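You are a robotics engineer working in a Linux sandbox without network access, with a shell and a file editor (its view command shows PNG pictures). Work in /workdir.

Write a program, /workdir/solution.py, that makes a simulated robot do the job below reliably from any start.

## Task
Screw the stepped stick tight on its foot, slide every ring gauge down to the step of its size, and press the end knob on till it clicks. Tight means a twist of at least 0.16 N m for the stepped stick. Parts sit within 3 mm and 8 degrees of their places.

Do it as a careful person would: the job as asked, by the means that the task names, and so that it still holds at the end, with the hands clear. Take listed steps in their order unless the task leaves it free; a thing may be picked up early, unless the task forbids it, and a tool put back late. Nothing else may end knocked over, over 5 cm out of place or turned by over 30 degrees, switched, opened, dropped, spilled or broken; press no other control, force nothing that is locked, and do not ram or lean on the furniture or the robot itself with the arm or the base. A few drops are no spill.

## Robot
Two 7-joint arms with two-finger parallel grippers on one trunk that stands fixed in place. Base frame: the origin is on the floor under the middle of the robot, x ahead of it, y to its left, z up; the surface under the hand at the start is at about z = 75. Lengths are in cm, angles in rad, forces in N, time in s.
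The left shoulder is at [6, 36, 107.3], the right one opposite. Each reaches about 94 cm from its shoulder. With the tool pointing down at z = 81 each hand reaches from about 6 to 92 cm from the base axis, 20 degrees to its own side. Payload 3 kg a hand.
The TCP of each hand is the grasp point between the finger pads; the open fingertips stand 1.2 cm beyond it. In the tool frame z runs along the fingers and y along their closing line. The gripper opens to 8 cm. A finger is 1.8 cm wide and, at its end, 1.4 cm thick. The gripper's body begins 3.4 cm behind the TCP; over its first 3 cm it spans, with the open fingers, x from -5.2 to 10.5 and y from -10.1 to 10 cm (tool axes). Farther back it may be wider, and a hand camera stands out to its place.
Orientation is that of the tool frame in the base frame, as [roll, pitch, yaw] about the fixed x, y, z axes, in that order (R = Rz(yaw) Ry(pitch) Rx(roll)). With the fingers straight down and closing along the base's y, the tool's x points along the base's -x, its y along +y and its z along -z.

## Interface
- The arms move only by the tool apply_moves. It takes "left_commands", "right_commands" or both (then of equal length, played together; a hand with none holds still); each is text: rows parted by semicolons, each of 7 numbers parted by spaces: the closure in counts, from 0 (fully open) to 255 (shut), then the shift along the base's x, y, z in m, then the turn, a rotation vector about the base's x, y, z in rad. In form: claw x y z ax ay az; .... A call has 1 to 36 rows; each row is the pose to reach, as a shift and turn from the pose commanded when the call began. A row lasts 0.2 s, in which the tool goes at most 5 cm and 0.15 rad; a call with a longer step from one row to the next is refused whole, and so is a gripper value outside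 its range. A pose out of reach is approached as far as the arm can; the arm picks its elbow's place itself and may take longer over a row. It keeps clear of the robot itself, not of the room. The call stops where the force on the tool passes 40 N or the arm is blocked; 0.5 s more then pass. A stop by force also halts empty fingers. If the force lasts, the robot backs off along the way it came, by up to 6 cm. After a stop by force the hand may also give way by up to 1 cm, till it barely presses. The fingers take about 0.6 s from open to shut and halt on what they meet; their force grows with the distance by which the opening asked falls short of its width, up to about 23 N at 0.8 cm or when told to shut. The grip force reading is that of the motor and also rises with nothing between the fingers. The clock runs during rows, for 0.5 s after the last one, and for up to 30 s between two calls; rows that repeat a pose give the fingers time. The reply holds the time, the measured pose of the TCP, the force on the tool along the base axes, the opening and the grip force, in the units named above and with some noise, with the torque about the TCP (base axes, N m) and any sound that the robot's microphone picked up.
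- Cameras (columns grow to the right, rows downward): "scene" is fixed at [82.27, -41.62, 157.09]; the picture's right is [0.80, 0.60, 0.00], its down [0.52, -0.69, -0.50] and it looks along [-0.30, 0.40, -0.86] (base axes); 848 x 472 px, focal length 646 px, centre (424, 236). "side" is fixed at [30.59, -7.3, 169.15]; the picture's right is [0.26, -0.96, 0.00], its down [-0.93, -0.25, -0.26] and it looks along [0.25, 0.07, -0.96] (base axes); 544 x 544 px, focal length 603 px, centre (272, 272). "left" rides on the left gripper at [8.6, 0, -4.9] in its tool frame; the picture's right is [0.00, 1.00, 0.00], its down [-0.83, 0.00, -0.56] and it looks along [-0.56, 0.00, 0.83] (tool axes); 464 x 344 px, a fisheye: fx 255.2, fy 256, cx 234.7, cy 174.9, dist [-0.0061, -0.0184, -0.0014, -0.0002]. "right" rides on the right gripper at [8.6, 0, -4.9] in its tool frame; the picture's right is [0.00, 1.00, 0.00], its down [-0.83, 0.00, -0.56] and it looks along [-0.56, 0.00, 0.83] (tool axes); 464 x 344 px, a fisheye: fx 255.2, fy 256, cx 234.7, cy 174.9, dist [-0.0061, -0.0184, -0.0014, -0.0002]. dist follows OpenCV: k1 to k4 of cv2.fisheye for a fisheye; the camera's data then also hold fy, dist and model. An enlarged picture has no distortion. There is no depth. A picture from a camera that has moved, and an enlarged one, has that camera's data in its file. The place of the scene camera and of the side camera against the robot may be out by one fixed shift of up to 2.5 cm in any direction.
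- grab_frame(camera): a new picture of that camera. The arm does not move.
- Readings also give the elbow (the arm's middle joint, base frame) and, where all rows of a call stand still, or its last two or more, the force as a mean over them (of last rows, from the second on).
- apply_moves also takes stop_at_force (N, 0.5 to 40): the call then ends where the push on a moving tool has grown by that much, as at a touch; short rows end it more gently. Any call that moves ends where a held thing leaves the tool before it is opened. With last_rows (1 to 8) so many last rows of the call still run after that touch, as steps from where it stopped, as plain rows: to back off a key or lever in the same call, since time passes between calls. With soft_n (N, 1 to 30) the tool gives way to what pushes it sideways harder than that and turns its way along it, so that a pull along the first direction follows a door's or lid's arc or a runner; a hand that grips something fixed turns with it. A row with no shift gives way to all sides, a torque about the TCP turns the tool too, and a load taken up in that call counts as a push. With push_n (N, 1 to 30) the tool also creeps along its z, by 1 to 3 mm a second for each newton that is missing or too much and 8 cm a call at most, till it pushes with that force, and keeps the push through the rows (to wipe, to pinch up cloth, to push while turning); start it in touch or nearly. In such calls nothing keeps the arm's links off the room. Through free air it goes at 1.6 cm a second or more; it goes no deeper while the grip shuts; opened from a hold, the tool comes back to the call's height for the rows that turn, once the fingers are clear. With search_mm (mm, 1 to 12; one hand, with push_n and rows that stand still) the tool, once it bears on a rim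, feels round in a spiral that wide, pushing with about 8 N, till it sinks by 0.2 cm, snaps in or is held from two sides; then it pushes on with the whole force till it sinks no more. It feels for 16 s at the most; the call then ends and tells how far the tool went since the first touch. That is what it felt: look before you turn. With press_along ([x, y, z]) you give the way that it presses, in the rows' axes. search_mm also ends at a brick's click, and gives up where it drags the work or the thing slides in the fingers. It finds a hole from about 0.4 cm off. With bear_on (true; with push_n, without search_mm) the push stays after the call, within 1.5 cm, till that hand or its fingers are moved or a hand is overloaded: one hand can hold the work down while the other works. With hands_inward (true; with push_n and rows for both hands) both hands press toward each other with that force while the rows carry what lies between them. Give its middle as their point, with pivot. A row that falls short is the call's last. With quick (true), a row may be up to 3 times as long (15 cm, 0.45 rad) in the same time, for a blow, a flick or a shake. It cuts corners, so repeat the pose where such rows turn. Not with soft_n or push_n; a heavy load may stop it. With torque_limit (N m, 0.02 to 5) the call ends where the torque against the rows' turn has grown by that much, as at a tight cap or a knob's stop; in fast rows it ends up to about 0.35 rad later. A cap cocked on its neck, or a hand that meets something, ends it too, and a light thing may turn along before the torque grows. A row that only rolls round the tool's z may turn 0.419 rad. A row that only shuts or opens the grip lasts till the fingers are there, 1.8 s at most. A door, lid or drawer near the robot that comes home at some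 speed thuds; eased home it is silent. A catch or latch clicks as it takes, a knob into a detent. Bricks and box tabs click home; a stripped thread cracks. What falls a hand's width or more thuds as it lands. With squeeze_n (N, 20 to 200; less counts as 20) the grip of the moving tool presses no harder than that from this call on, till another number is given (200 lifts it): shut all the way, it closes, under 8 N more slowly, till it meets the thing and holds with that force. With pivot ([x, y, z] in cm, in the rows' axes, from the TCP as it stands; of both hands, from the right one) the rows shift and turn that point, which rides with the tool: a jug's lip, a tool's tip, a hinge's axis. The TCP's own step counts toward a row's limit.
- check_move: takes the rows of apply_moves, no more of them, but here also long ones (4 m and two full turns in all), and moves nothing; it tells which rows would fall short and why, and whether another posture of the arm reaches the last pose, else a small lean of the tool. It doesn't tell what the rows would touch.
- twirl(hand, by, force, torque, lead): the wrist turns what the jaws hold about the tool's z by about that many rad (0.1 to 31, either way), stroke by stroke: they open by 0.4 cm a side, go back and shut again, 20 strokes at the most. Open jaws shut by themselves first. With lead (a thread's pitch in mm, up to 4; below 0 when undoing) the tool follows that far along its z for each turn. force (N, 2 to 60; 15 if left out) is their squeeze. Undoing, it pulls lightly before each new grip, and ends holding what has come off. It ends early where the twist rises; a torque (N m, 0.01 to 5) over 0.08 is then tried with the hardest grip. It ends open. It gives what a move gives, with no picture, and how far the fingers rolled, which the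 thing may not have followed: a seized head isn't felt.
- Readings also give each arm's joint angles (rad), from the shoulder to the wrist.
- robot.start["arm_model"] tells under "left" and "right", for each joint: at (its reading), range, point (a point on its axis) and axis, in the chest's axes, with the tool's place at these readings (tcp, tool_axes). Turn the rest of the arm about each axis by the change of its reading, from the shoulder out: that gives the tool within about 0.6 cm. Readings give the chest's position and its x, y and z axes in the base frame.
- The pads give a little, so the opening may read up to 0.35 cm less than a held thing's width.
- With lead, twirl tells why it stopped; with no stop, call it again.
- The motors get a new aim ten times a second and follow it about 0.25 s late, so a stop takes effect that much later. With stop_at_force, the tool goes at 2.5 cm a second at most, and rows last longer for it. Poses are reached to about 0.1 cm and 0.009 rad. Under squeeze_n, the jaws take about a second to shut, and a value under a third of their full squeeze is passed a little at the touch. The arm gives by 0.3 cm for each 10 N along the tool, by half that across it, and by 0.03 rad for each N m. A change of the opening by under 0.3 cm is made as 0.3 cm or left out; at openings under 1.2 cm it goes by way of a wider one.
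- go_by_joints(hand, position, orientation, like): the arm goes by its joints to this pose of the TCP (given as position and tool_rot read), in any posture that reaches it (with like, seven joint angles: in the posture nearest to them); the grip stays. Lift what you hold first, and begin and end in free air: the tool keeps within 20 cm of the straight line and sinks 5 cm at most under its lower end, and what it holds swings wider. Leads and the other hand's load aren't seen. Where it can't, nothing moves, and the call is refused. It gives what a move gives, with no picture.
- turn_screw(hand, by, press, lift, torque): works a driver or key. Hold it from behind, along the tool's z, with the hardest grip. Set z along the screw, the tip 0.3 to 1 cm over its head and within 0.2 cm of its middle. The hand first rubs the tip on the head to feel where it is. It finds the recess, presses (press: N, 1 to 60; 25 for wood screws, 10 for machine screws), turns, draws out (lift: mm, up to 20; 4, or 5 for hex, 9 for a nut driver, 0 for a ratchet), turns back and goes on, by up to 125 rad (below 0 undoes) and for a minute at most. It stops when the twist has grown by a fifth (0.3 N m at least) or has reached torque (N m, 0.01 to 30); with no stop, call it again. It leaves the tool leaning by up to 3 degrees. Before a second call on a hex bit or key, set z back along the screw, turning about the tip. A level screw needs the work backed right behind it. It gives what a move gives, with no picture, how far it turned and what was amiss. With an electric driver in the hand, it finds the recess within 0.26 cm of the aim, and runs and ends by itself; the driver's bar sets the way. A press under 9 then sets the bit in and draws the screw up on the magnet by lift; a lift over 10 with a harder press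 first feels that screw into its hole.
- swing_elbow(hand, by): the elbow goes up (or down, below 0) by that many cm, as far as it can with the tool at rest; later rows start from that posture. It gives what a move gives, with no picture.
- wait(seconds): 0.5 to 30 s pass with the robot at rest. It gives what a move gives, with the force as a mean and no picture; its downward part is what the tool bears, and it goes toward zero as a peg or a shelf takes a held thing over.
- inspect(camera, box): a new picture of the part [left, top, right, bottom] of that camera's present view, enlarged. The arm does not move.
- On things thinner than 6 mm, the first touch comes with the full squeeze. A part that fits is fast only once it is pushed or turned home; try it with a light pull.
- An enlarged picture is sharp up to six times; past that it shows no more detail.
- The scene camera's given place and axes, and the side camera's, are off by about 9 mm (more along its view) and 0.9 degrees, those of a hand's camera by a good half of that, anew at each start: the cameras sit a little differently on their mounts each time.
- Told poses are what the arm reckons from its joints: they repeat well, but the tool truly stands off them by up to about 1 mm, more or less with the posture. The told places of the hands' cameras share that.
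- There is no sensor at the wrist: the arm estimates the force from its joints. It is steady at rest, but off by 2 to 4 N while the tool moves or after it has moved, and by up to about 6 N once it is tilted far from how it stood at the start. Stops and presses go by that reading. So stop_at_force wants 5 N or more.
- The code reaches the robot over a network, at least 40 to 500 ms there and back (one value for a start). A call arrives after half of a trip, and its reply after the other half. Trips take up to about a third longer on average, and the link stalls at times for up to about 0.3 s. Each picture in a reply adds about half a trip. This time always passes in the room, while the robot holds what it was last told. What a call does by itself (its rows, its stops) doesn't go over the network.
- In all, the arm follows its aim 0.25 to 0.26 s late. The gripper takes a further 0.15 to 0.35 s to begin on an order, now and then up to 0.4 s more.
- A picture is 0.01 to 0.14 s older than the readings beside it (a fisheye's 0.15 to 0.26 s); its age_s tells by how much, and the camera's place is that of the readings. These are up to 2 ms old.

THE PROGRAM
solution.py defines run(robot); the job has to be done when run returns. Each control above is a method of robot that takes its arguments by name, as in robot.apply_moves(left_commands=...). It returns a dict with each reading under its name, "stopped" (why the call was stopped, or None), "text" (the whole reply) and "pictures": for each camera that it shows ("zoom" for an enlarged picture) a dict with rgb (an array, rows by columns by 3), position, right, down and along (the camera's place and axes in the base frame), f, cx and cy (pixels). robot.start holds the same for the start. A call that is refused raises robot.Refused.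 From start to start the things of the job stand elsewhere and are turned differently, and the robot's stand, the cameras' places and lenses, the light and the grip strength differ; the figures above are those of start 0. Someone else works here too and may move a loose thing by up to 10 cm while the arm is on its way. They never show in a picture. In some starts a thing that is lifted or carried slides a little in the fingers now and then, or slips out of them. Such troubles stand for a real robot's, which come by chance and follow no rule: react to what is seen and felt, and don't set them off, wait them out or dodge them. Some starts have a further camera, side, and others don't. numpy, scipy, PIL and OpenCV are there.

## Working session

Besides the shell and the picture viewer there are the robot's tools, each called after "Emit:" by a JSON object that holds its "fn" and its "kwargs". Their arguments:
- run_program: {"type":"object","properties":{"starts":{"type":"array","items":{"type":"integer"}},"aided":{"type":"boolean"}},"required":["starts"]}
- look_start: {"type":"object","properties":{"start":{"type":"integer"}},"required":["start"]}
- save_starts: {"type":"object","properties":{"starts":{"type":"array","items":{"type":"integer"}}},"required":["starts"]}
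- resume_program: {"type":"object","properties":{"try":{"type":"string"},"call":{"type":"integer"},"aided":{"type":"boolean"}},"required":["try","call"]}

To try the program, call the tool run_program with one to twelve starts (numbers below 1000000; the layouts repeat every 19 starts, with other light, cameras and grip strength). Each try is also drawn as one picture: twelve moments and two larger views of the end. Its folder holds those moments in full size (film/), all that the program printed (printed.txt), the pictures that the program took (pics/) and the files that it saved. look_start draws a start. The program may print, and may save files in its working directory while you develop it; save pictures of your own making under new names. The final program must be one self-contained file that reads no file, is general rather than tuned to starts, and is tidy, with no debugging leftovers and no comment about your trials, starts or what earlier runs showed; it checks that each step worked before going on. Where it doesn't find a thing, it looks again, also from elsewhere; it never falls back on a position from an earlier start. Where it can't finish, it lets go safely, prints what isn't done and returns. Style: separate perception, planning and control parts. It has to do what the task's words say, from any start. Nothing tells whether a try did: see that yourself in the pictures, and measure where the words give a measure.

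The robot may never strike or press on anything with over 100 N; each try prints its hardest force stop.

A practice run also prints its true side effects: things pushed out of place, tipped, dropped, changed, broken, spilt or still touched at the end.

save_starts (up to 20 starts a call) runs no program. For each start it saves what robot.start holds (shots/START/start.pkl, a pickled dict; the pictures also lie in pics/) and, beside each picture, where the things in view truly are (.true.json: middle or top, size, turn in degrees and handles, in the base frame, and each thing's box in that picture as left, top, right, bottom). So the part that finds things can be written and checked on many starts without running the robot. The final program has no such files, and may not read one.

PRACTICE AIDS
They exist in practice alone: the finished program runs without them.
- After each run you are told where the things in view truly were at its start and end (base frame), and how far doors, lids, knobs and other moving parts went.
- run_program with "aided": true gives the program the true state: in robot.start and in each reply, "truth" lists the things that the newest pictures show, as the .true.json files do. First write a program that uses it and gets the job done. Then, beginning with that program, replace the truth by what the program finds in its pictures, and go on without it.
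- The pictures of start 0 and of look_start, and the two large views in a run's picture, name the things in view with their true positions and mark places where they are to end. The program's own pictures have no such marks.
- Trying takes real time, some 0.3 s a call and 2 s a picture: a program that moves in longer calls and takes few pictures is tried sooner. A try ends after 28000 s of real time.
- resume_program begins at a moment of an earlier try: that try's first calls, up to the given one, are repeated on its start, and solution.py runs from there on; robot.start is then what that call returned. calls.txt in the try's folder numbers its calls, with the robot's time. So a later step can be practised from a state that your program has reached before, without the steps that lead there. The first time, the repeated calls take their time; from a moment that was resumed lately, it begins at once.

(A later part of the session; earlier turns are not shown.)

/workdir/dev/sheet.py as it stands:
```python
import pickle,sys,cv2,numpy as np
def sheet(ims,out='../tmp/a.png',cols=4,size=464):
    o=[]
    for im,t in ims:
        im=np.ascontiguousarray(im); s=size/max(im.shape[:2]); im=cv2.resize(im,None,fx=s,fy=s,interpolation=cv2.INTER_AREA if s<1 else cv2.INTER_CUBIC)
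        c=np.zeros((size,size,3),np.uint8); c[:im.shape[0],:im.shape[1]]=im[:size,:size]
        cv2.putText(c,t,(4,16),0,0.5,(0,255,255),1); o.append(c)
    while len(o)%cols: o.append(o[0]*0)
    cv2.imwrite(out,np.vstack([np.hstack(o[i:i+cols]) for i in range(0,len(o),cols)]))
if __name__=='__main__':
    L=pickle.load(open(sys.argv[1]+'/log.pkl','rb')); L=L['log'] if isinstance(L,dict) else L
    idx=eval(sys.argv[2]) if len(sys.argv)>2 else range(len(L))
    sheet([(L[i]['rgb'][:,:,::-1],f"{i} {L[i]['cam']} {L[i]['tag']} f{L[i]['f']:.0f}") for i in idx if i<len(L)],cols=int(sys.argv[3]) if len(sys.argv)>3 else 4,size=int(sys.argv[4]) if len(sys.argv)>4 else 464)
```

```bash
cd /workdir/dev; cat p6_find.py p8_arm.py
```

```text
# ======================================================================================================
# Perception: finding things on the table
# ======================================================================================================

class Grid:
    """Cells over the table: rows run along x, columns along y."""

    CORNER, EXTENT = np.array([24.0, -78.0]), np.array([82.0, 156.0])

    def __init__(self, scale):
        self.scale = scale
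        self.shape = tuple((self.EXTENT * scale).astype(int))

    def pixel_of(self, points):
        return ((np.asarray(points)[..., :2] - self.CORNER) * self.scale)[..., ::-1]

    def point_at(self, pixels, height=0.0):
        flat = np.asarray(pixels, float)[..., ::-1] / self.scale + self.CORNER
        return np.concatenate([flat, np.full(flat.shape[:-1] + (1,), TABLE + height)], axis=-1)

    def points(self, height=0.0):
        return self.point_at(np.moveaxis(np.indices(self.shape)[::-1], 0, -1), height)

    def disc(self, radius):
        size = 2 * round(radius * self.scale) + 1
        return cv2.getStructuringElement(cv2.MORPH_ELLIPSE, (size, size))


class Overview:
    """The pictures from one station, laid out on the table's plane. The later ones cover the earlier."""

    grid = Grid(8)

    def __init__(self, views):
        self.mount, self.eye, self.maps = views[0].mount, views[0].pose.p, {}
        self.rgb = np.zeros(self.grid.shape + (3,), np.float32)
        points = self.grid.points()
        for view in views:
            pixels = view.project(points)
            seen = view.inside(pixels, 2)
            self.rgb[seen] = sample(view.rgb, pixels[seen]) * (USUAL_BRIGHTNESS / table_brightness(view))

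    def pixel_of(self, points):
        """Where points above the table show."""
        rays = points - self.eye
        return self.grid.pixel_of(self.eye + rays * (TABLE - self.eye[2]) / rays[..., 2:])

    def point_at(self, pixel, height):
        """The point at a height above the table that shows at a pixel."""
        below = self.grid.point_at(pixel)
        return below + (self.eye - below) * height / (self.eye[2] - TABLE)


def dilated(mask, disc):
    return cv2.dilate(mask.astype(np.uint8), disc) > 0


def eroded(mask, disc):
    return cv2.erode(mask.astype(np.uint8), disc) > 0


def blobs(mask, least):
    """The pixels of each patch of a mask that has at least so many, the largest first."""
    _, labels, stats, _ = cv2.connectedComponentsWithStats(mask.astype(np.uint8))
    found = [np.argwhere(labels[top:top + height, left:left + width] == k)[:, ::-1] + (left, top)
             for k, (left, top, width, height, area) in enumerate(stats) if k and area >= least]
    return sorted(found, key=len, reverse=True)


def peaks(score, least, apart, count):
    """The best pixels of a score map, so far apart."""
    score, found = np.array(score, np.float32), []
    while len(found) < count and score.max() > least:
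        found.append(cv2.minMaxLoc(score)[3])
        cv2.circle(score, found[-1], int(apart), least - 1.0, -1)
    return found


def mean_between(image, inner, outer):
    """For each pixel of an overview's map the mean over the band between two radii about it."""
    reach = int(outer * Overview.grid.scale)
    radius = np.hypot(*np.mgrid[-reach:reach + 1, -reach:reach + 1]) / Overview.grid.scale
    band = ((radius >= inner) & (radius <= outer)).astype(np.float32)
    return cv2.filter2D(image.astype(np.float32), -1, band / band.sum())


@once_per_view
def on_table(overview):
    """Where the table shows, or something small that lies on it."""
    wood = eroded(looks_wooden(overview) > 0.5, overview.grid.disc(0.25))
    labels = ndimage.label(wood)[0]
    table = labels == np.argmax(np.bincount(labels[wood], minlength=2))
    bridged = dilated(table, overview.grid.disc(2.5))
    bridged[[0, -1]] = bridged[:, [0, -1]] = False
    return eroded(ndimage.binary_fill_holes(bridged), overview.grid.disc(2.2))


def guess_foot(overviews):
    """The dark disc with wood around it."""
    scores = [mean_between(looks_dark(o), 0, 4.5) * mean_between(looks_wooden(o), 5.3, 6.5) * on_table(o)
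              for o in overviews]
    overview, score = max(zip(overviews, scores), key=lambda pair: pair[1].max())
    for pixel in peaks(score, 0.35, 1, 1):
        return Part(FOOT, overview.point_at(pixel, 0.5) - 0.5 * UP, UP)
    return None


def guess_ring(overview, ring):
    grid, found = overview.grid, []
    tinted = (has_tint_of(overview, ring) > 0.5) & on_table(overview)
    joined = eroded(dilated(tinted, grid.disc(0.4)), grid.disc(0.4))
    for pixels in blobs(joined, 0.35 * grid.scale ** 2):
        centre, radius = cv2.minEnclosingCircle(pixels.astype(np.float32))
        if 0.55 * ring.radius < radius / grid.scale < ring.radius + 1.0:
            found.append(Part.around(ring, overview.point_at(centre, 0.7), UP))
    return found[:2]


def standing_out(image, radius):
    """By how much a spot of this radius is higher in a map than nearly all that is around it."""
    patch = mean_between(image, 0, 0.4)
    steps = (circle(radius + 1.0, 12)[:, :2] * Overview.grid.scale).astype(int)
    return mean_between(image, 0, radius) - np.sort([np.roll(patch, step, axis=(0, 1)) for step in steps], axis=0)[-3]


def over_foot(overview, foot, rim):
    places = np.moveaxis(np.indices(overview.grid.shape)[::-1], 0, -1)
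    return np.linalg.norm(places - overview.pixel_of(foot.at(0.5)), axis=-1) < (FOOT.radius + rim) * overview.grid.scale


def guess_knob(overview, foot):
    """Small dark grey spots. Over the foot, which is dark too, spots that are darker still."""
    apart = 2.5 * overview.grid.scale
    alone = standing_out(looks_dark(overview), 0.85) * on_table(overview)
    darker = standing_out(-np.log(np.clip(lightness(overview), 0.15, 1.0)), 0.85) * over_foot(overview, foot, 1.5)
    darker *= mean_between(looks_dark(overview), 0, 0.85) > 0.75
    return [Part.around(KNOB, overview.point_at(pixel, height), UP)
            for score, least, height in ((alone, 0.25, 1.0), (darker, 0.12, 1.6))
            for pixel in peaks(score, least, apart, 2)]


def guess_stick(overview, foot):
    """Grey tapering streaks. Over the foot, which is grey too, only what is bright counts."""
    grey = ramp(off_wood(overview)[0], 0.08, 0.2) * ramp(np.linalg.norm(tint(overview), axis=-1), 0.38, 0.28)
    grey *= ramp(lightness(overview) - 0.7 * over_foot(overview, foot, 0.6), 0.4, 0.7)
    coarse = Grid(overview.grid.scale // 2)
    grey, allowed = (cv2.resize(m.astype(np.float32), coarse.shape[::-1], interpolation=cv2.INTER_AREA)
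                     for m in (grey, on_table(overview)))
    x, y = np.mgrid[-9 * coarse.scale:9 * coarse.scale + 1, -9 * coarse.scale:9 * coarse.scale + 1] / coarse.scale
    headings, scores = np.radians(np.arange(0, 360, 6)), []
    for heading in headings:
        height = x * np.cos(heading) + y * np.sin(heading) + STICK.length / 2
        outside = np.abs(y * np.cos(heading) - x * np.sin(heading)) - np.interp(height, *STICK.profile.T)
        outside = np.maximum(outside, np.abs(height - STICK.length / 2) - STICK.length / 2)
        body, around = outside < 0, (outside > 0.4) & (outside < 1.6)
        scores.append(cv2.filter2D(grey, -1, (body / body.sum() - 1.3 * around / around.sum()).astype(np.float32)))
    best = np.argmax(scores, axis=0)
    return [Part.around(STICK, overview.point_at(2 * np.array(pixel) + 0.5, 1.5), level(headings[best[pixel[::-1]]]))
            for pixel in peaks(np.max(scores, axis=0) * allowed, 0.15, 6 * coarse.scale, 2)]


def guess(overview, shape, foot):
    """Rough places where a loose part may be, the likeliest first."""
    if shape is STICK:
        return guess_stick(overview, foot)
    return guess_knob(overview, foot) if shape is KNOB else guess_ring(overview, shape)


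def sharpest_views(views, point, radius):
    """For each place of a camera the view that shows a ball about a point largest."""
    best = {}
    for view in sorted(views, key=lambda view: view.focal):
        if view.inside(view.project(point), radius * view.scale_at(point)):
            best[tuple(np.round(view.told.p))] = view
    return list(best.values())


SETTLING = (0.9, 0.6, 0.35, 0.2, 0.12, 0.08)

# Tilt (degrees) and height of the middle of the lying stick, with either end on the table or on something low.
STICK_RESTS = [(96, 1.2), (90, 1.65), (101, 1.7), (85, 2.2), (96, 2.2)]


def settle_stick(rough, views, others):
    """The lying stick fitted to the views at its height and tilt, and how well it fits."""
    stick, _ = fit_part(rough, views, SETTLING[:3], (1, 1, 0, 0.2, 0), others)
    stick, _ = slide_to_shoulders(stick, views, 2.4)
    stick, share = fit_part(stick, views, SETTLING[2:], (1, 1, 0, 0.2, 0), others)
    stick, plainness = slide_to_shoulders(stick, views, 0.8)
    return stick, np.sqrt(share * plainness)


def settle(rough, views, others, lean):
    """A ring or the knob fitted to the views, and how well it fits."""
    part, share = fit_part(rough, views, SETTLING, (1, 1, 1, lean, lean), others)
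    if part.shape is KNOB and share:
        body = part.middle + 0.5 * np.vstack([np.eye(3), -np.eye(3)])
        share *= np.mean([sample(looks_dark(view), view.project(body)) for view in views])
    return part, share


def other_ways_to_lie(rough):
    """How else a ring or the knob may lie about a rough place."""
    leans = [(90, 8)] if rough.shape is KNOB else [(30, 6), (60, 6), (88, 4)]
    return [Part.around(rough.shape, rough.middle + 0.2 * UP, turn(np.radians(lean) * way) @ UP)
            for lean, count in leans for way in circle(1.0, count)]


def best_of(fits):
    return max(fits, key=lambda fit: fit[1], default=(None, 0.0))


def fit_near(rough, views, others):
    """How a part lies near a rough place, and how well that fits the views."""
    views = sharpest_views(views, rough.middle, rough.shape.length / 2 + 1.0)
    if not views:
        return rough, 0.0
    if rough.shape is STICK:
        rests = [Part.around(STICK, np.append(rough.middle[:2], TABLE + height),
                             np.sin(np.radians(tilt)) * rough.axis + np.cos(np.radians(tilt)) * UP)
                 for tilt, height in STICK_RESTS]
        return best_of(settle_stick(rest, views, others) for rest in rests)
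    flat, share = settle(rough, views, others, 0.0)
    if share > 0.75:
        return flat, share
    leaning, better = best_of(settle(way, views, others, 0.5) for way in other_ways_to_lie(rough))
    return (leaning, better) if better > share + 0.08 else (flat, share)


def locate(roughs, views, others):
    """The place near any of the rough ones where a part fits the views best, and how well it fits."""
    return best_of(fit_near(rough, views, others) for k, rough in enumerate(roughs)
                   if all(np.linalg.norm(rough.origin - earlier.origin) > 0.6 for earlier in roughs[:k]))

# ======================================================================================================
# Control
# ======================================================================================================

class Setback(Exception):
    """A step did not come out as planned."""


class Arm:
    """One arm with its gripper and camera. Its poses are in the frame that both arms share."""

    FULL_OPENING = 8.0
    MOST_ROWS = 36
    SMALLEST_BOX = 78

    def __init__(self, robot, hand):
        start = robot.start
        self.robot, self.hand, self.readings = robot, hand, start
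        self.side = 1 if hand == "left" else -1
        self.mount = Mount()
        self.kinematics = Kinematics(start["arm_model"][hand], start["chest position"], start["chest axes"])
        self.lens = start["pictures"][hand]
        camera = camera_pose(self.lens)
        self.camera = Pose(self.pose.to_local(camera.p), self.pose.R.T @ camera.R)
        self.opening = self.FULL_OPENING
        self.load = None

    def reading(self, name):
        return np.array(self.readings[f"{self.hand}_{name}"], float)

    @property
    def pose(self):
        axes = Rotation.from_euler("xyz", self.reading("tool_rot")).as_matrix()
        return Pose(self.reading("position") + self.mount.offset, axes)

    @property
    def joints(self):
        return self.reading("joint angles")

    @property
    def width(self):
        return float(self.reading("width"))

    @property
    def heard_click(self):
        return any(line.startswith("heard") and ("snap" in line or "click" in line)
                   for line in self.readings["text"].splitlines())

    def call(self, control, **arguments):
        try:
            return getattr(self.robot, control)(**arguments)
        except self.robot.Refused as refusal:
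            raise Setback(f"{control} was refused: {refusal}") from None

    def rows(self, path):
        """The rows for a path, as the argument of a move."""
        now, closure = self.pose, round(255 * (1 - self.opening / self.FULL_OPENING))
        rows, last = [], np.zeros(3)
        for pose in path:
            short = turn_vector(pose.R @ now.R.T)
            last = min(short, short - 2 * np.pi * unit(short), key=lambda vector: np.linalg.norm(vector - last))
            rows.append([*(pose.p - now.p) / 100, *last])
        return {f"{self.hand}_commands": ";".join(f"{closure} " + " ".join(f"{v:.5f}" for v in row) for row in rows)}

    def can_follow(self, path):
        """Whether the robot itself finds that the arm reaches the poses of a path."""
        stride = -(-len(path) // self.MOST_ROWS)
        return "fall short" not in self.call("check_move", **self.rows(path[::-1][::stride][::-1]))["text"]

    def follow(self, path, touch=None):
        """Go along a path. With a touch (N), stop at such a push; tells whether that happened."""
        options = {"stop_at_force": touch} if touch else {}
        path = list(path)
        while path:
            now = self.pose
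            leg = list(itertools.takewhile(lambda pose: np.linalg.norm(turn_vector(pose.R @ now.R.T)) < 2.8,
                                           path[:self.MOST_ROWS - 1]))
            path = path[len(leg):]
            self.readings = self.call("apply_moves", **self.rows(leg + leg[-1:]), **options)
            stopped = self.readings["stopped"]
            if stopped and touch and "force" in stopped:
                return True
            if stopped:
                raise Setback(f"the {self.hand} arm was stopped: {stopped}")
            if np.linalg.norm(self.pose.p - leg[-1].p) > 1.2:
                raise Setback(f"the {self.hand} arm fell short")
        return False

    def go_straight(self, goal, step=3.0, touch=None):
        return self.follow(poses_between(self.pose, goal, step=step), touch)

    def set_opening(self, opening):
        self.opening = opening
        self.readings = self.call("apply_moves", **self.rows([self.pose] * 2))

    def rest(self):
        self.readings = self.call("wait", seconds=0.5)

    def twirl(self, angle):
        self.readings = self.call("twirl", hand=self.hand, by=angle, force=20, torque=0.22, lead=THREAD_PITCH_MM)

    def picture_of(self, point, radius):
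        """An enlarged picture of a ball of this radius about a point."""
        pose, lens = self.pose.shifted(-self.mount.offset), self.lens
        local = self.mount.correct(Pose(pose.to_world(self.camera.p), pose.R @ self.camera.R)).to_local(point)
        size = np.array(lens["rgb"].shape[1::-1])
        half = np.clip(lens["f"] * np.arctan2(radius, np.linalg.norm(local)), self.SMALLEST_BOX / 2, size.min() / 2)
        centre = (lens["cx"], lens["cy"]) + lens["f"] * angle_between(local, UP) * unit(local[:2])
        centre = np.clip(centre, half, size - half)
        box = np.clip(np.round([centre - half, centre + half]), 0, size).astype(int).ravel().tolist()
        zoom = self.call("inspect", camera=self.hand, box=box)["pictures"]["zoom"]
        return View(zoom["rgb"], camera_pose(zoom), zoom["f"], (zoom["cx"], zoom["cy"]), self.mount)
```

```bash
cd /workdir/dev; cat c1.py ds.py t_loc.py; head -60 ../all.txt
```

```text
import pickle,time
def run(robot):
    LOG=[]; T={t['name']:t for t in robot.start.get('truth',[])}
    class R:
        Refused=robot.Refused; start=robot.start
        def __getattr__(s,n):
            def f(**k):
                r=getattr(robot,n)(**k)
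                for t in r.get('truth',[]) or []: T.setdefault(t['name'],t)
                for cam,p in (r.get('pictures') or {}).items(): LOG.append(dict(p,cam=k.get('camera'),tag=TAG[0]))
                if r.get('stopped'): print(n,r['stopped'])
                return r
            return f
    QL=[]; TAG=['']; rb=R()
    arms=[Arm(rb,h) for h in('left','right')]
    def go(a,goal):
        for laps in (0,1,-1):
            path=poses_between(a.pose,goal,laps)
            if a.kinematics.along(a.joints,path) is not None and a.can_follow(path):
                Q=a.kinematics.along(a.joints,path); a.follow(path); QL.append((a.hand,TAG[0],Q,a.joints,a.reading('elbow'),path)); return True
        print('NO PATH',a.hand,goal.p); return False
    def park(a): return go(a,Pose(np.array([42,36*a.side,118.]),tool_axes(np.pi,0.)))
    try:
        for a in arms: a.go_straight(a.pose.shifted(UP*(112-a.pose.p[2])))
        assert park(arms[1])
        for a in arms:
            a.opening=0.0
            assert go(a,Pose(np.array([58,19*a.side,115.]),tool_axes(0.,np.radians(24)))); a.rest()
            TAG[0]='wide'; a.picture_of(np.array([58,19*a.side,75.]),50)
            TAG[0]='tile'
            for x in (48,77):
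                for y in (-14,14): a.picture_of(np.array([x,19*a.side+y,75.]),15)
            F=np.array(T['crucible']['centre'])+[0.9,-36.8,0]; F[2]=76
            for s in LOOSE:
                if s.name in T: TAG[0]=s.name; a.picture_of(np.array(T[s.name]['centre']),s.length/2+2.5)
            TAG[0]='foot'; a.picture_of(F,7)
            TAG[0]='cal'
            for az,th,dist,off in [(0,34,32,0),(0,34,18,0),(30,45,20,.25),(90,10,19,-.3),(180,0,20,0),(180,0,30,.3)]:
                R_=tool_axes(np.radians(az*a.side),np.radians(th)); C=R_@a.camera.R
                if go(a,Pose(F-unit(C[:,2]+off*C[:,0])*dist-R_@a.camera.p,R_)):
                    a.rest(); a.picture_of(F,6.5)
            a.go_straight(a.pose.shifted(UP*5))
            if a.side>0: assert park(a)
            print(a.hand,'done',a.reading('elbow'))
    finally:
        pickle.dump(dict(log=LOG,ql=[(h,t,Q,q,e,[(p.p,p.R) for p in P]) for h,t,Q,q,e,P in QL],truth=T,start={k:v for k,v in robot.start.items()}),open('log.pkl','wb'))
import pickle,glob,sys,time
exec(''.join(open('/workdir/dev/'+f).read() for f in sorted(glob.glob('p[0-7]_*.py',root_dir='/workdir/dev'))))
from sheet import sheet
RUNS={int(d.split('start')[1]):d for d in glob.glob('/workdir/runs/02[12]_start*')}
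def mk(p,m): return View(p['rgb'],camera_pose(p),p['f'],(p['cx'],p['cy']),m)
def load(s):
    D=pickle.load(open(RUNS[s]+'/log.pkl','rb')); M={h:Mount() for h in('left','right')}
    V={h:{} for h in M}
    for p in D['log']: V[p['cam']].setdefault(p['tag'],[]).append(mk(p,M[p['cam']]))
    for h in M: M[h].cast=colour_cast(V[h]['wide'][0])
    T=D['truth']; F=np.array(T['crucible']['centre'])+[0.9,-36.8,0]; F[2]=75
    return D,M,V,T,F
def draw(view,part,im=None,col=(0,255,0)):
    im=np.ascontiguousarray(np.clip(view.rgb[:,:,::-1],0,255).astype(np.uint8)) if im is None else im
    pts,_=expected_edges(part,view.pose.p)
    for u in view.project(pts):
        if abs(u).max()<3000: cv2.circle(im,(int(round(u[0]*16)),int(round(u[1]*16))),8,col,-1,cv2.LINE_AA,4)
    return im
def calibrated(s):
    D,M,V,T,F=load(s); feet={}
    for h in M:
        feet[h],sh=fit_part(Part(FOOT,F,UP),V[h]['foot']+V[h]['cal'],(1.5,1.0,0.6,0.3,0.15,0.08,0.08),(1,1,0,0,0),mount=M[h])
        M[h].offset=F-feet[h].origin
    return D,M,V,T,F
def overviews(V): return [Overview(V[h]['wide']+V[h]['tile']) for h in V]
def true_part(shape,t):
    yaw,tilt=np.radians([t['yaw'],t['tilt']])
    return np.array(t['centre']),t['tilt']
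import os; os.environ['OMP_NUM_THREADS']=os.environ['OPENBLAS_NUM_THREADS']='1'
from ds import *
from multiprocessing import Pool
cv2.setNumThreads(1)
def crops(views,p,tag):
    out=[]
    for v in sharpest_views(views,p.middle,p.shape.length/2+1):
        u=v.project(p.middle); r=(p.shape.length/2+2)*v.scale_at(p.middle)
        out.append((draw(v,p)[max(0,int(u[1]-r)):int(u[1]+r),max(0,int(u[0]-r)):int(u[0]+r)],tag))
    return out
def one(s):
    ims=[]
    D,M,V,T,F=calibrated(s); t=time.time(); O=overviews(V); foot=Part(FOOT,F,UP)
    views=[v for h in V for k in V[h] if k!='cal' for v in V[h][k]]
    line=f'{s:2d} '; found=[]
    for sh in eval(sys.argv[1]):
        G=[g for o in O for g in guess(o,sh,foot)]; tr=T[sh.name]
        near=[np.linalg.norm(g.middle-tr['centre'])<3+4*(sh is STICK) for g in G]
        p,share=locate([g for g,n in zip(G,near) if n],views,found+[foot])
        q,fs=locate([g for g,n in zip(G,near) if not n],views,found+[foot])
        if p is None: line+='| NONE '; continue
        found.append(p); d=p.middle-tr['centre']; tl=np.degrees(p.tilt); tt=tr['tilt']
        if sh.bore: tl=min(tl,180-tl); tt=min(tt,180-tt)
        bad=np.abs(d).max()>0.25 or abs(tl-tt)>5 or share<(0.35 if sh is STICK else 0.6)
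        if bad or fs>.2 or not sh.bore or tl or tt: line+=f'|{sh.name[:3]} {share:.2f} {np.linalg.norm(d[:2]):.2f} {d[2]:+.2f}'+(f' {tl:.0f}/{tt}' if tt or tl else '')+('!!' if bad else '')+(f' F{fs:.2f}' if fs>.1 else '')
        if bad: ims+=crops(views,p,f'{s} {sh.name[:5]} {share:.2f}')
        if fs>0.4: ims+=crops(views,q,f'{s} FALSE {fs:.2f} {q.middle.round(0)}')
    return line+' %.1fs'%(time.time()-t),ims
if __name__=='__main__':
    ims=[]
    for line,i in Pool(2).imap(one,[int(a) for a in sys.argv[2:]] or sorted(RUNS)): print(line); ims+=i
    if ims: sheet(ims[:24],cols=6,size=280)
== 0 [66.15, 12.83, 102.3] [56.74, -40.39, 101.08] [-0.01, -0.01, 107.31] ['scene', 'right', 'left', 'side'] [ 82.27 -41.62 157.09] 646.0 (472, 848, 3) (344, 464, 3) 255.2
    blue ring gauge [50.5, -13.8, 75.4] [3.0, 3.0, 0.9] -95.0 0 [75.0, 75.9]
    orange ring gauge [49.8, 3.5, 75.4] [2.8, 2.8, 0.9] -21.0 0 [75.0, 75.9]
    green ring gauge [73.9, -21.5, 75.4] [2.6, 2.6, 0.9] -85.0 0 [75.0, 75.9]
    purple ring gauge [59.6, 3.8, 75.4] [2.4, 2.4, 0.9] -52.0 0 [75.0, 75.9]
    yellow ring gauge [74.7, -12.7, 75.4] [2.2, 2.2, 0.9] 111.0 0 [75.0, 75.9]
    red ring gauge [67.7, 1.1, 76.0] [2.0, 2.0, 0.9] -16.0 46 [74.8, 77.2]
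    teal ring gauge [57.2, -5.3, 75.4] [1.8, 1.8, 0.9] 13.0 0 [75.0, 75.9]
    stepped stick [67.3, 21.9, 76.6] [3.4, 3.4, 13.9] 115.0 91 [74.2, 79.1]
    end knob [72.0, 8.5, 75.9] [1.9, 1.9, 1.9] 79.0 0 [75.0, 76.9]
    stick board [60.7, 15.8, 76.0] [8.0, 14.0, 2.0] -90.0 0 [75.0, 77.0]
    crucible [64.6, 33.3, 76.8] [6.3, 4.8, 3.7] -80.0 0 [75.0, 78.7]
    gauge board [63.5, -20.5, 75.8] [16.0, 16.0, 1.6] -90.0 0 [75.0, 76.6]
    gauge leaflet [87.9, -4.7, 88.3] [42.0, 19.3, 26.5] -89.0 0 [75.0, 101.5]
    crucible carriage [55.0, 33.0, 75.9] [4.8, 4.8, 1.8] -93.0 0 [75.0, 76.8]
    plaster flask [64.5, 42.0, 78.3] [5.5, 5.0, 5.0] -90.0 1 [75.8, 80.9]
    flask chock [64.5, 42.0, 76.2] [4.4, 5.2, 2.4] -90.0 0 [75.0, 77.4]
== 1 [57.11, 26.38, 102.0] [48.55, -21.61, 105.57] [-0.01, 0.0, 107.3] ['scene', 'right', 'left', 'side'] [ 72.5   66.79 133.54] 572.8 (472, 848, 3) (344, 464, 3) 255.2
    blue ring gauge [69.0, 5.2, 76.4] [3.0, 3.0, 0.9] -167.0 6 [75.8, 77.0]
    orange ring gauge [49.8, 16.7, 75.4] [2.8, 2.8, 0.9] -151.0 0 [75.0, 75.9]
    green ring gauge [76.4, 19.1, 75.4] [2.6, 2.6, 0.9] -10.0 0 [75.0, 75.9]
    purple ring gauge [76.3, -9.0, 75.4] [2.4, 2.4, 0.9] -153.0 0 [75.0, 75.9]
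    yellow ring gauge [79.6, -19.8, 75.4] [2.2, 2.2, 0.9] -141.0 0 [75.0, 75.9]
    red ring gauge [77.4, 13.6, 75.4] [2.0, 2.0, 0.9] 155.0 0 [75.0, 75.9]
    teal ring gauge [65.2, -25.5, 75.4] [1.8, 1.8, 0.9] -172.0 0 [75.0, 75.9]
    stepped stick [62.1, 12.2, 76.2] [3.4, 3.4, 13.9] -85.0 96 [73.5, 78.9]
    end knob [50.2, 29.9, 75.9] [1.9, 1.9, 1.9] 27.0 0 [75.0, 76.9]
    stick board [63.5, 23.5, 76.0] [8.0, 14.0, 2.0] -90.0 0 [75.0, 77.0]
    crucible carriage [55.0, 43.0, 75.9] [4.8, 4.8, 1.8] -93.0 0 [75.0, 76.8]
    crucible [64.6, 43.3, 76.8] [6.3, 4.8, 3.7] -80.0 0 [75.0, 78.7]
    gauge board [63.5, -10.5, 75.8] [16.0, 16.0, 1.6] -90.0 0 [75.0, 76.6]
    plaster flask [64.5, 52.0, 78.3] [5.5, 5.0, 5.0] -90.0 1 [75.8, 80.9]
    flask cradle [55.0, 51.5, 76.3] [4.8, 5.2, 2.7] -86.0 0 [75.0, 77.7]
    flask chock [64.5, 52.0, 76.2] [4.4, 5.2, 2.4] -90.0 0 [75.0, 77.4]
== 2 [60.4, 12.04, 103.11] [59.93, -31.05, 109.14] [-0.0, -0.0, 107.29] ['scene', 'right', 'left', 'side'] [ 19.22  77.29 161.39] 648.4 (472, 848, 3) (344, 464, 3) 255.2
    blue ring gauge [48.9, 3.9, 75.4] [3.0, 3.0, 0.9] -106.0 0 [75.0, 75.9]
    orange ring gauge [63.9, -21.1, 76.4] [2.8, 2.8, 0.9] 163.0 0 [76.0, 76.9]
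    green ring gauge [58.3, -31.8, 75.4] [2.6, 2.6, 0.9] -121.0 0 [75.0, 75.9]
    purple ring gauge [70.2, -12.3, 75.4] [2.4, 2.4, 0.9] 136.0 0 [75.0, 75.9]
    yellow ring gauge [70.7, -19.9, 75.4] [2.2, 2.2, 0.9] 144.0 0 [75.0, 75.9]
    red ring gauge [38.9, -13.5, 75.4] [2.0, 2.0, 0.9] -41.0 0 [75.0, 75.9]
    teal ring gauge [69.7, 7.3, 75.4] [1.8, 1.8, 0.9] 27.0 0 [75.0, 75.9]
    stepped stick [72.0, 3.5, 76.2] [3.4, 3.4, 13.9] 97.0 96 [73.6, 78.8]
    end knob [65.9, 3.7, 75.9] [1.9, 1.9, 1.9] -160.0 0 [75.0, 76.9]
    stick board [58.5, 13.5, 76.0] [8.0, 14.0, 2.0] -90.0 0 [75.0, 77.0]
    crucible [59.6, 33.3, 76.8] [6.3, 4.8, 3.7] -80.0 0 [75.0, 78.7]
    gauge leaflet [87.0, 0.6, 88.3] [42.0, 19.3, 26.5] -89.0 0 [75.0, 101.5]
    crucible carriage [50.0, 33.0, 75.9] [4.8, 4.8, 1.8] -93.0 0 [75.0, 76.8]
    gauge board [57.3, -17.3, 75.8] [16.0, 16.0, 1.6] -80.0 0 [75.0, 76.6]
    plaster flask [59.5, 42.0, 78.3] [5.5, 5.0, 5.0] -90.0 1 [75.8, 80.9]
    flask chock [59.5, 42.0, 76.2] [4.4, 5.2, 2.4] -90.0 0 [75.0, 77.4]
== 3 [55.53, 19.5, 109.69] [47.41, -22.72, 109.21] [-0.0, -0.02, 107.3] ['scene', 'right', 'left', 'side'] [ 78.84 -36.77 160.29] 580.0 (472, 848, 3) (344, 464, 3) 255.2
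    blue ring gauge [65.6, 1.0, 76.0] [3.0, 3.0, 0.9] -89.0 21 [75.0, 76.9]
    orange ring gauge [50.6, 6.8, 75.4] [2.8, 2.8, 0.9] 139.0 0 [75.0, 75.9]
    green ring gauge [74.0, -10.3, 75.4] [2.6, 2.6, 0.9] 50.0 0 [75.0, 75.9]
    purple ring gauge [70.8, -23.0, 75.4] [2.4, 2.4, 0.9] -9.0 0 [75.0, 75.9]
    yellow ring gauge [45.8, -22.4, 75.4] [2.2, 2.2, 0.9] -166.0 0 [75.0, 75.9]
    red ring gauge [62.3, -14.6, 76.4] [2.0, 2.0, 0.9] -27.0 0 [76.0, 76.9]
    teal ring gauge [44.6, -4.5, 75.4] [1.8, 1.8, 0.9] -148.0 0 [75.0, 75.9]
    stepped stick [69.2, 14.0, 76.7] [3.4, 3.4, 13.9] -29.0 101 [73.5, 79.9]
```

View /workdir/start0/pics/000_scene.png

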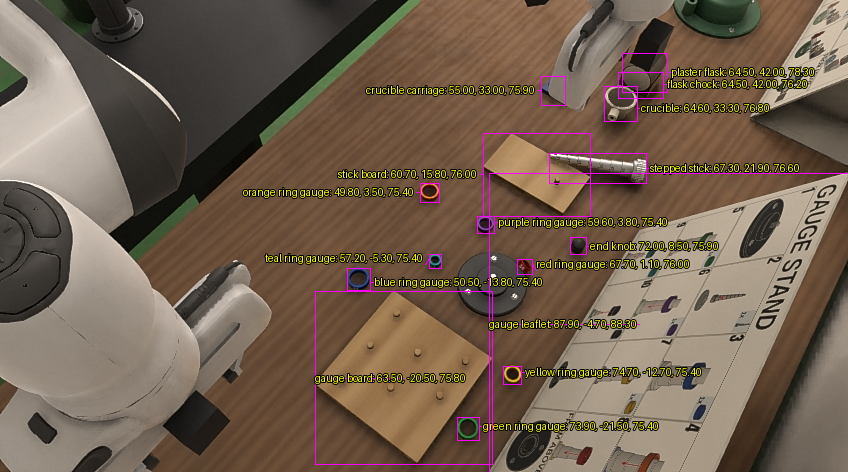

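```bash
cd /workdir/dev; cat t_ov.py t_peg.py sheet.py; cat exp2.py e9.py e12.py
```

```text
from ds import *
ims=[]
for s in map(int,sys.argv[1:]):
    D,M,V,T,F=calibrated(s); O=overviews(V); row=[]
    for o in O:
        im=np.clip(o.rgb[:,:,::-1],0,255).astype(np.uint8); im[~on_table(o)]//=2; im=np.ascontiguousarray(im)
        for sh in LOOSE:
            for k,g in enumerate(guess(o,sh,Part(FOOT,F,UP))):
                u=tuple(int(v) for v in o.pixel_of(g.middle)); ok=np.linalg.norm((g.middle-T[sh.name]['centre'])[:2])<2.5
                cv2.circle(im,u,16,(0,255,0) if ok else (0,0,255),1); cv2.putText(im,sh.name[:3]+str(k),(u[0]+16,u[1]),0,0.45,(255,255,255))
        row.append(im[:620,(380 if o is O[0] else 0):][:,:868])
    ims.append(np.hstack(row))
cv2.imwrite('../tmp/a.png',np.vstack(ims))
from ds import *
ims=[]
for s in (19,11,10,5):
    D,M,V,T,F=calibrated(s)
    for name,h,top in (('gauge board','right',1.6),('stick board','left',2.0)):
        t=T[name]; c=np.array(t['centre']); R=turn(UP*np.radians(t['yaw']))
        u,v=np.mgrid[-10:10:0.05,-10:10:0.05]
        P=np.stack([v,u,0*u],-1)@R.T+[c[0],c[1],75+top]
        vw=sharpest_views(V[h]['wide']+V[h]['tile'],c,6)[0]
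        im=sample(vw.rgb,vw.project(P))[:,:,::-1].copy()
        for k in range(-10,11):
            cv2.line(im,(200+20*k,0),(200+20*k,6+6*(k%5==0)),(0,255,0)); cv2.line(im,(0,200+20*k),(6+6*(k%5==0),200+20*k),(0,255,0))
        pegs=[(x,-5.5) for x in(-5.5,0,5.5)]
        ims.append((im,f'{s} {t["size"]} {t["yaw"]}'))
        g=cv2.GaussianBlur(im[...,1].astype(np.float32),(0,0),1); 
        def band(a,b):
            r=np.hypot(*np.mgrid[-16:17,-16:17])/20; k=((r>=a)&(r<=b)).astype(np.float32); return cv2.filter2D(g,-1,k/k.sum())
        sc=(band(0,0.33)-band(0.45,0.7)); sc[(abs(v)>t['size'][0]/2-1)|(abs(u)>t['size'][1]/2-1)]=0
        print(s,name,sorted([tuple((np.array(p)/20-10).round(2).tolist()) for p in peaks(sc,3,40,7 if top<2 else 1)],key=lambda p:(round(p[1]/3),p[0])))
sheet(ims,cols=4,size=400)
import pickle,sys,cv2,numpy as np
def sheet(ims,out='../tmp/a.png',cols=4,size=464):
    o=[]
    for im,t in ims:
        im=np.ascontiguousarray(im); s=size/max(im.shape[:2]); im=cv2.resize(im,None,fx=s,fy=s,interpolation=cv2.INTER_AREA if s<1 else cv2.INTER_CUBIC)
        c=np.zeros((size,size,3),np.uint8); c[:im.shape[0],:im.shape[1]]=im[:size,:size]
        cv2.putText(c,t,(4,16),0,0.5,(0,255,255),1); o.append(c)
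    while len(o)%cols: o.append(o[0]*0)
    cv2.imwrite(out,np.vstack([np.hstack(o[i:i+cols]) for i in range(0,len(o),cols)]))
if __name__=='__main__':
    L=pickle.load(open(sys.argv[1]+'/log.pkl','rb')); L=L['log'] if isinstance(L,dict) else L
    idx=eval(sys.argv[2]) if len(sys.argv)>2 else range(len(L))
    sheet([(L[i]['rgb'][:,:,::-1],f"{i} {L[i]['cam']} {L[i]['tag']} f{L[i]['f']:.0f}") for i in idx if i<len(L)],cols=int(sys.argv[3]) if len(sys.argv)>3 else 4,size=int(sys.argv[4]) if len(sys.argv)>4 else 464)

import pickle,time
CAMP=np.array([8.6,0,-4.9]); CAMR=np.array([[0,1,0],[-0.8261,0,-0.5635],[-0.5635,0,0.8261]]).T
class X:
    def __init__(s, robot):
        s.r = robot; s.st = dict(robot.start); print(list(s.st)) if 'arm_model' not in s.st else 0; s.claw={'left':0,'right':0}; s.log=[]
        s.first=pickle.load(open('/workdir/shots/0/start.pkl','rb')); s.st.setdefault('arm_model',s.first['arm_model'])
        for h in s.claw: s.claw[h]=255 if s.st[h+'_grasp_force']>5 else int(round(255*(1-s.st[h+'_width']/8)))
        s.K={h:Kinematics(s.st['arm_model'][h],s.st['chest position'],s.st['chest axes']) for h in('left','right')}
    def upd(s, r):
        if 't' in r: s.st.update(r)
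        if r.get('stopped'): print('STOP',r['stopped'])
        if 't' in r:
            ex=[l for l in r['text'].split('\n') if not l.startswith(('t:','left_','right_','chest','left joints','right joints'))]
            if ex: print('  TXT',ex)
        return r
    def pose(s,h):
        return Pose(np.array(s.st[h+'_position']), Rotation.from_euler('xyz', s.st[h+'_tool_rot']).as_matrix())
    def q(s,h): return np.array(s.st[h+'_joint angles'])
    def rows(s,h,rows,**kw):
        txt=';'.join('%d %.5f %.5f %.5f %.5f %.5f %.5f'%(c,*(np.array(d)/100),*a) for c,d,a in rows)
        return s.upd(s.r.apply_moves(**{h+'_commands':txt},**kw))
    def follow(s,h,path,**kw):
        path=list(path)
        while path:
            o=s.pose(h); rows=[]
            while path and len(rows)<35:
                a=turn_vector(path[0].R@o.R.T)
                if np.linalg.norm(a)>2.8: break
                rows.append((s.claw[h],path.pop(0).p-o.p,a))
            r=s.rows(h,rows+rows[-1:],**kw)
            if r['stopped']: break
        return r
    def go(s,h,goal,step=4.,**kw):
        for laps in (0,1,-1):
            path=poses_between(s.pose(h),goal,laps,step)
            Q=s.K[h].along(s.q(h),path)
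            if Q is not None:
                r=s.follow(h,path,**kw)
                if np.abs(Q[-1]-s.q(h)).max()>0.15 and not r['stopped']: print('   q pred',Q[-1].round(2),'got',s.q(h))
                return r
        raise RuntimeError('NO PATH %s'%goal.p)
    def shift(s,h,d,**kw): return s.go(h,s.pose(h).shifted(np.array(d,float)),**kw)
    def grip(s,h,w,**kw):
        s.claw[h]=int(round(255*(1-w/8)))
        return s.rows(h,[(s.claw[h],[0,0,0],[0,0,0])]*2,**kw)
    def show(s,h,tag=''):
        st=s.st
        print(tag,'t',st['t'],st[h+'_position'],st[h+'_tool_rot'],'F',st[h+'_force'],'T',st[h+'_wrist_torque'],'w',st[h+'_width'],st[h+'_grasp_force'])
    def keep(s,tag,cam,p):
        p=dict(p); p['tag']=tag; p['cam']=cam
        p['st']={k:v for k,v in s.st.items() if k not in('pictures','text','arm_model')}
        s.log.append(p); return p
    def grab(s,cam,tag=''):
        return s.keep(tag,cam,s.r.grab_frame(camera=cam)['pictures'][cam])
    def zoom(s,cam,box,tag=''):
        H,W=s.first['pictures'][cam]['rgb'].shape[:2]; box=np.clip(box,0,[W,H,W,H])
        return s.keep(tag,cam,s.r.inspect(camera=cam,box=[int(round(b)) for b in box])['pictures']['zoom'])
    def save(s): pickle.dump(s.log,open('log.pkl','wb'))
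    def look(s,h,P,rad,tag):
        c=dict(s.first['pictures'][h])
        if h in s.K:
            o=s.pose(h); R=o.R@CAMR
            c.update(position=o.to_world(CAMP),right=R[:,0],down=R[:,1],along=R[:,2])
        u=proj(c,P); k=max(39,rad/np.linalg.norm(P-c['position'])*c['f'])
        return s.zoom(h,[u[0]-k,u[1]-k,u[0]+k,u[1]+k],tag)
    def view(s,h,P,az,th,dist):
        R=tool_axes(np.radians(az),np.radians(th))
        return s.go(h,Pose(np.array(P)-R@CAMR[:,2]*dist-R@CAMP,R))
def TP(p,az,th): return Pose(np.array(p,float),tool_axes(np.radians(az),np.radians(th)))
def proj(p,P):
    d=np.asarray(P,float)-p['position']
    x,y,z=d@p['right'],d@p['down'],d@p['along']
    if p.get('model')=='fisheye':
        r=np.hypot(x,y)+1e-9; th=np.arctan2(r,z); k=p['dist']
        td=th*(1+k[0]*th**2+k[1]*th**4+k[2]*th**6+k[3]*th**8)
        return np.stack([p['cx']+p['f']*td*x/r, p['cy']+p['fy']*td*y/r],-1)
    return np.stack([p['cx']+p['f']*x/z,p['cy']+p['f']*y/z],-1)
def stickshape():
    pr=[(0,1.62),(0.08,1.7),(1.72,1.7),(1.8,1.62),(1.8,1.165)]
    for k in range(7): r=1.165-0.1*k; pr+=[(3.3+k*1.6,r),(3.4+k*1.6,r-0.1)]
    return Shape('stick',pr+[(13.0,.35),(13.8,.35),(13.9,.25)])
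ST=stickshape()
MM={'left':Mount(),'right':Mount()}
MM['left'].error=np.array([-0.317,-0.107,-0.524,0.002,-0.004,-0.003]); MM['right'].error=np.array([-0.505,-0.164,0.439,-0.007,-0.005,0.003])
FT={'left':np.array([65.59,-3.55,75]),'right':np.array([65.52,-3.38,75])}
def rest(x,h,tag=''):
    x.upd(x.r.wait(seconds=0.5)); x.show(h,tag)

def truth(x,*names):
    for t in x.st['truth']:
        if any(n in t['name'] for n in names): print('   ',t)
def run(robot):
    x=X(robot); h='left'; F=np.array([65.53,-3.55,75]); B=F+UP*1.6; off=np.array([0.03,-0.05,0])
    try:
        x.go('left',TP([60,-3,98],0,37))
        for name,k,xy,az,th,err in (('orange',1,(49.8,3.5),0,37,(0.15,0.1,0)),('purple',3,(59.6,3.8),30,33,None),('teal',6,(57.2,-5.3),60,0,(0.1,-0.1,0))):
            od=3.0-0.2*k; P=np.array([*xy,75.45])+off
            t=np.radians(th); low=0.6*np.sin(t)+0.9*np.cos(t)+0.3
            g=TP([P[0],P[1],75.1+low],az,th); dz=g.p[2]-75
            x.grip(h,od+1.0); x.go(h,g.shifted(UP*18)); x.go(h,g.shifted(UP*3)); 
            x.go(h,g,step=0.5,stop_at_force=6); rest(x,h,'down')
            x.grip(h,0); x.shift(h,[0,0,3],step=1); rest(x,h,'lift'); x.look(h,P+UP*3,2.2,'lift'); truth(x,name)
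            x.go(h,g.shifted(UP*18)); top=TP(B+UP*(14.3+dz)+(err or 0),az,th)
            x.go(h,top.shifted(UP*1.5)); x.go(h,top,step=1); rest(x,h,'over'); x.look(h,B+UP*14,2.2,'over'); truth(x,name)
            seat=1.8+1.6*k; end=max(seat+0.1,3.3) if err else 12.0
            x.go(h,top.shifted(UP*(end-14.3)),step=0.5,stop_at_force=8); rest(x,h,'seat %.2f'%(B[2]+end+dz)); x.look(h,B+UP*end,2.5,'seat'); truth(x,name)
            x.grip(h,od+1.0); x.go(h,top.shifted(UP*4),step=2); x.grab(h); truth(x,name)
        P=np.array([72.0,8.5,76.0])+off
        x.grip(h,3.5); g=TP([P[0],P[1],76.9],20,0); x.go(h,g.shifted(UP*19)); x.go(h,g.shifted(UP*3)); rest(x,h); x.look(h,P,2.2,'knob above')
        x.go(h,g,step=0.5,stop_at_force=6); x.grip(h,0); x.shift(h,[0,0,3],step=1); rest(x,h,'lift'); x.look(h,P+UP*3,2.2,'lift'); truth(x,'knob')
        x.go(h,g.shifted(UP*19)); top=TP(B+UP*(14.2+1.9),20,0); x.go(h,top.shifted(UP*2)); x.go(h,top,step=1); rest(x,h,'over'); x.look(h,B+UP*14,2.2,'over'); truth(x,'knob')
        x.go(h,top.shifted(-UP*1.6),step=0.1,stop_at_force=8); rest(x,h,'touch'); x.look(h,B+UP*14,2.2,'touch'); truth(x,'knob')
        for k in range(5):
            x.shift(h,[0,0,-0.25]); rest(x,h,'press'); x.look(h,B+UP*14,2.2,'press'); truth(x,'knob')
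            if x.st[h+'_force'][2]>30: break
        x.grip(h,3.5); x.shift(h,[0,0,5]); x.view(h,B+UP*7,20,75,14); rest(x,h); x.look(h,B+UP*7.5,7.5,'check'); x.look(h,B+UP*14,2.2,'end'); truth(x,'knob')
    finally: x.save()
def run(robot):
    x=X(robot); h='left'; F=np.array([65.53,-3.53,75]); B=F+UP*1.6
    def sh(tag):
        st=x.st; x.upd(x.r.inspect(camera='scene',box=[330,200,530,400])) if 0 else x.look(h,B+UP*1,3.5,tag)
        print(tag,st[h+'_position'],st[h+'_tool_rot'][2],'F',st[h+'_force'],'T',st[h+'_wrist_torque'][2],st[h+'_width'],'|',(x.st['stopped'] or '')[:20],[l for l in st['text'].split('\n') if 'heard' in l],[t['yaw'] for t in x.st['truth'] if 'stepped' in t['name']])
    def upd(r):
        if 't' in r: x.st.update(r)
        if 'truth' in r: x.st['truth']=r['truth']
        return r
    x.upd=upd
    def zoom(cam,box,tag=''):
        H,W=344,464; box=np.clip(box,0,[W,H,W,H]); return x.keep(tag,cam,upd(x.r.inspect(camera=cam,box=[int(round(b)) for b in box]))['pictures']['zoom'])
    x.zoom=zoom
    def P(az,z,roll=8):
        a=np.radians(az); R=turn(level(a)*np.radians(roll))@tool_axes(a,np.radians(40))
        down=R@np.array([-np.sin(0.7),0,np.cos(0.7)])
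        return Pose(F+UP*(z-0.65)-0.65*down-0.25*level(a),R)
    def Q(az,z):
        a=np.radians(az); R=tool_axes(a,np.radians(73))
        return Pose(F+UP*z-0.5*level(a),R)
    try:
        x.grip(h,5); x.go(h,P(30,18)); x.go(h,P(10,18)); x.go(h,P(10,7),step=1)
        x.go(h,P(10,3.5),step=0.3,stop_at_force=6); sh('down')
        for s in range(2):
            x.grip(h,0); sh('held')
            for k in range(1,4):
                x.follow(h,[P(10-12*(k-1)-j,3.5) for j in (4,8,12)]); sh('turn')
            x.grip(h,5); x.go(h,P(10,3.5)); 
        x.go(h,P(10,18),step=2); x.go(h,Q(10,18).shifted(-level(0.17)*5)); x.go(h,Q(10,7).shifted(-level(0.17)*5)); x.go(h,Q(10,7),step=0.5,stop_at_force=6); sh('in')
        x.go(h,Q(10,3.9),step=0.2,stop_at_force=6); sh('down'); z=x.pose(h).p[2]-75; z=z+0.15 if z>4 else z
        for s in range(2):
            x.go(h,Q(10,z)); x.grip(h,0); sh('held')
            for k in range(1,3):
                x.follow(h,[Q(10-12*(k-1)-j,z) for j in (4,8,12)]); sh('turn')
            x.grip(h,5)
    finally: x.save()
```

```bash
cd /workdir/dev; python3 t_ov.py 13 14
```

```text
(no output)
```

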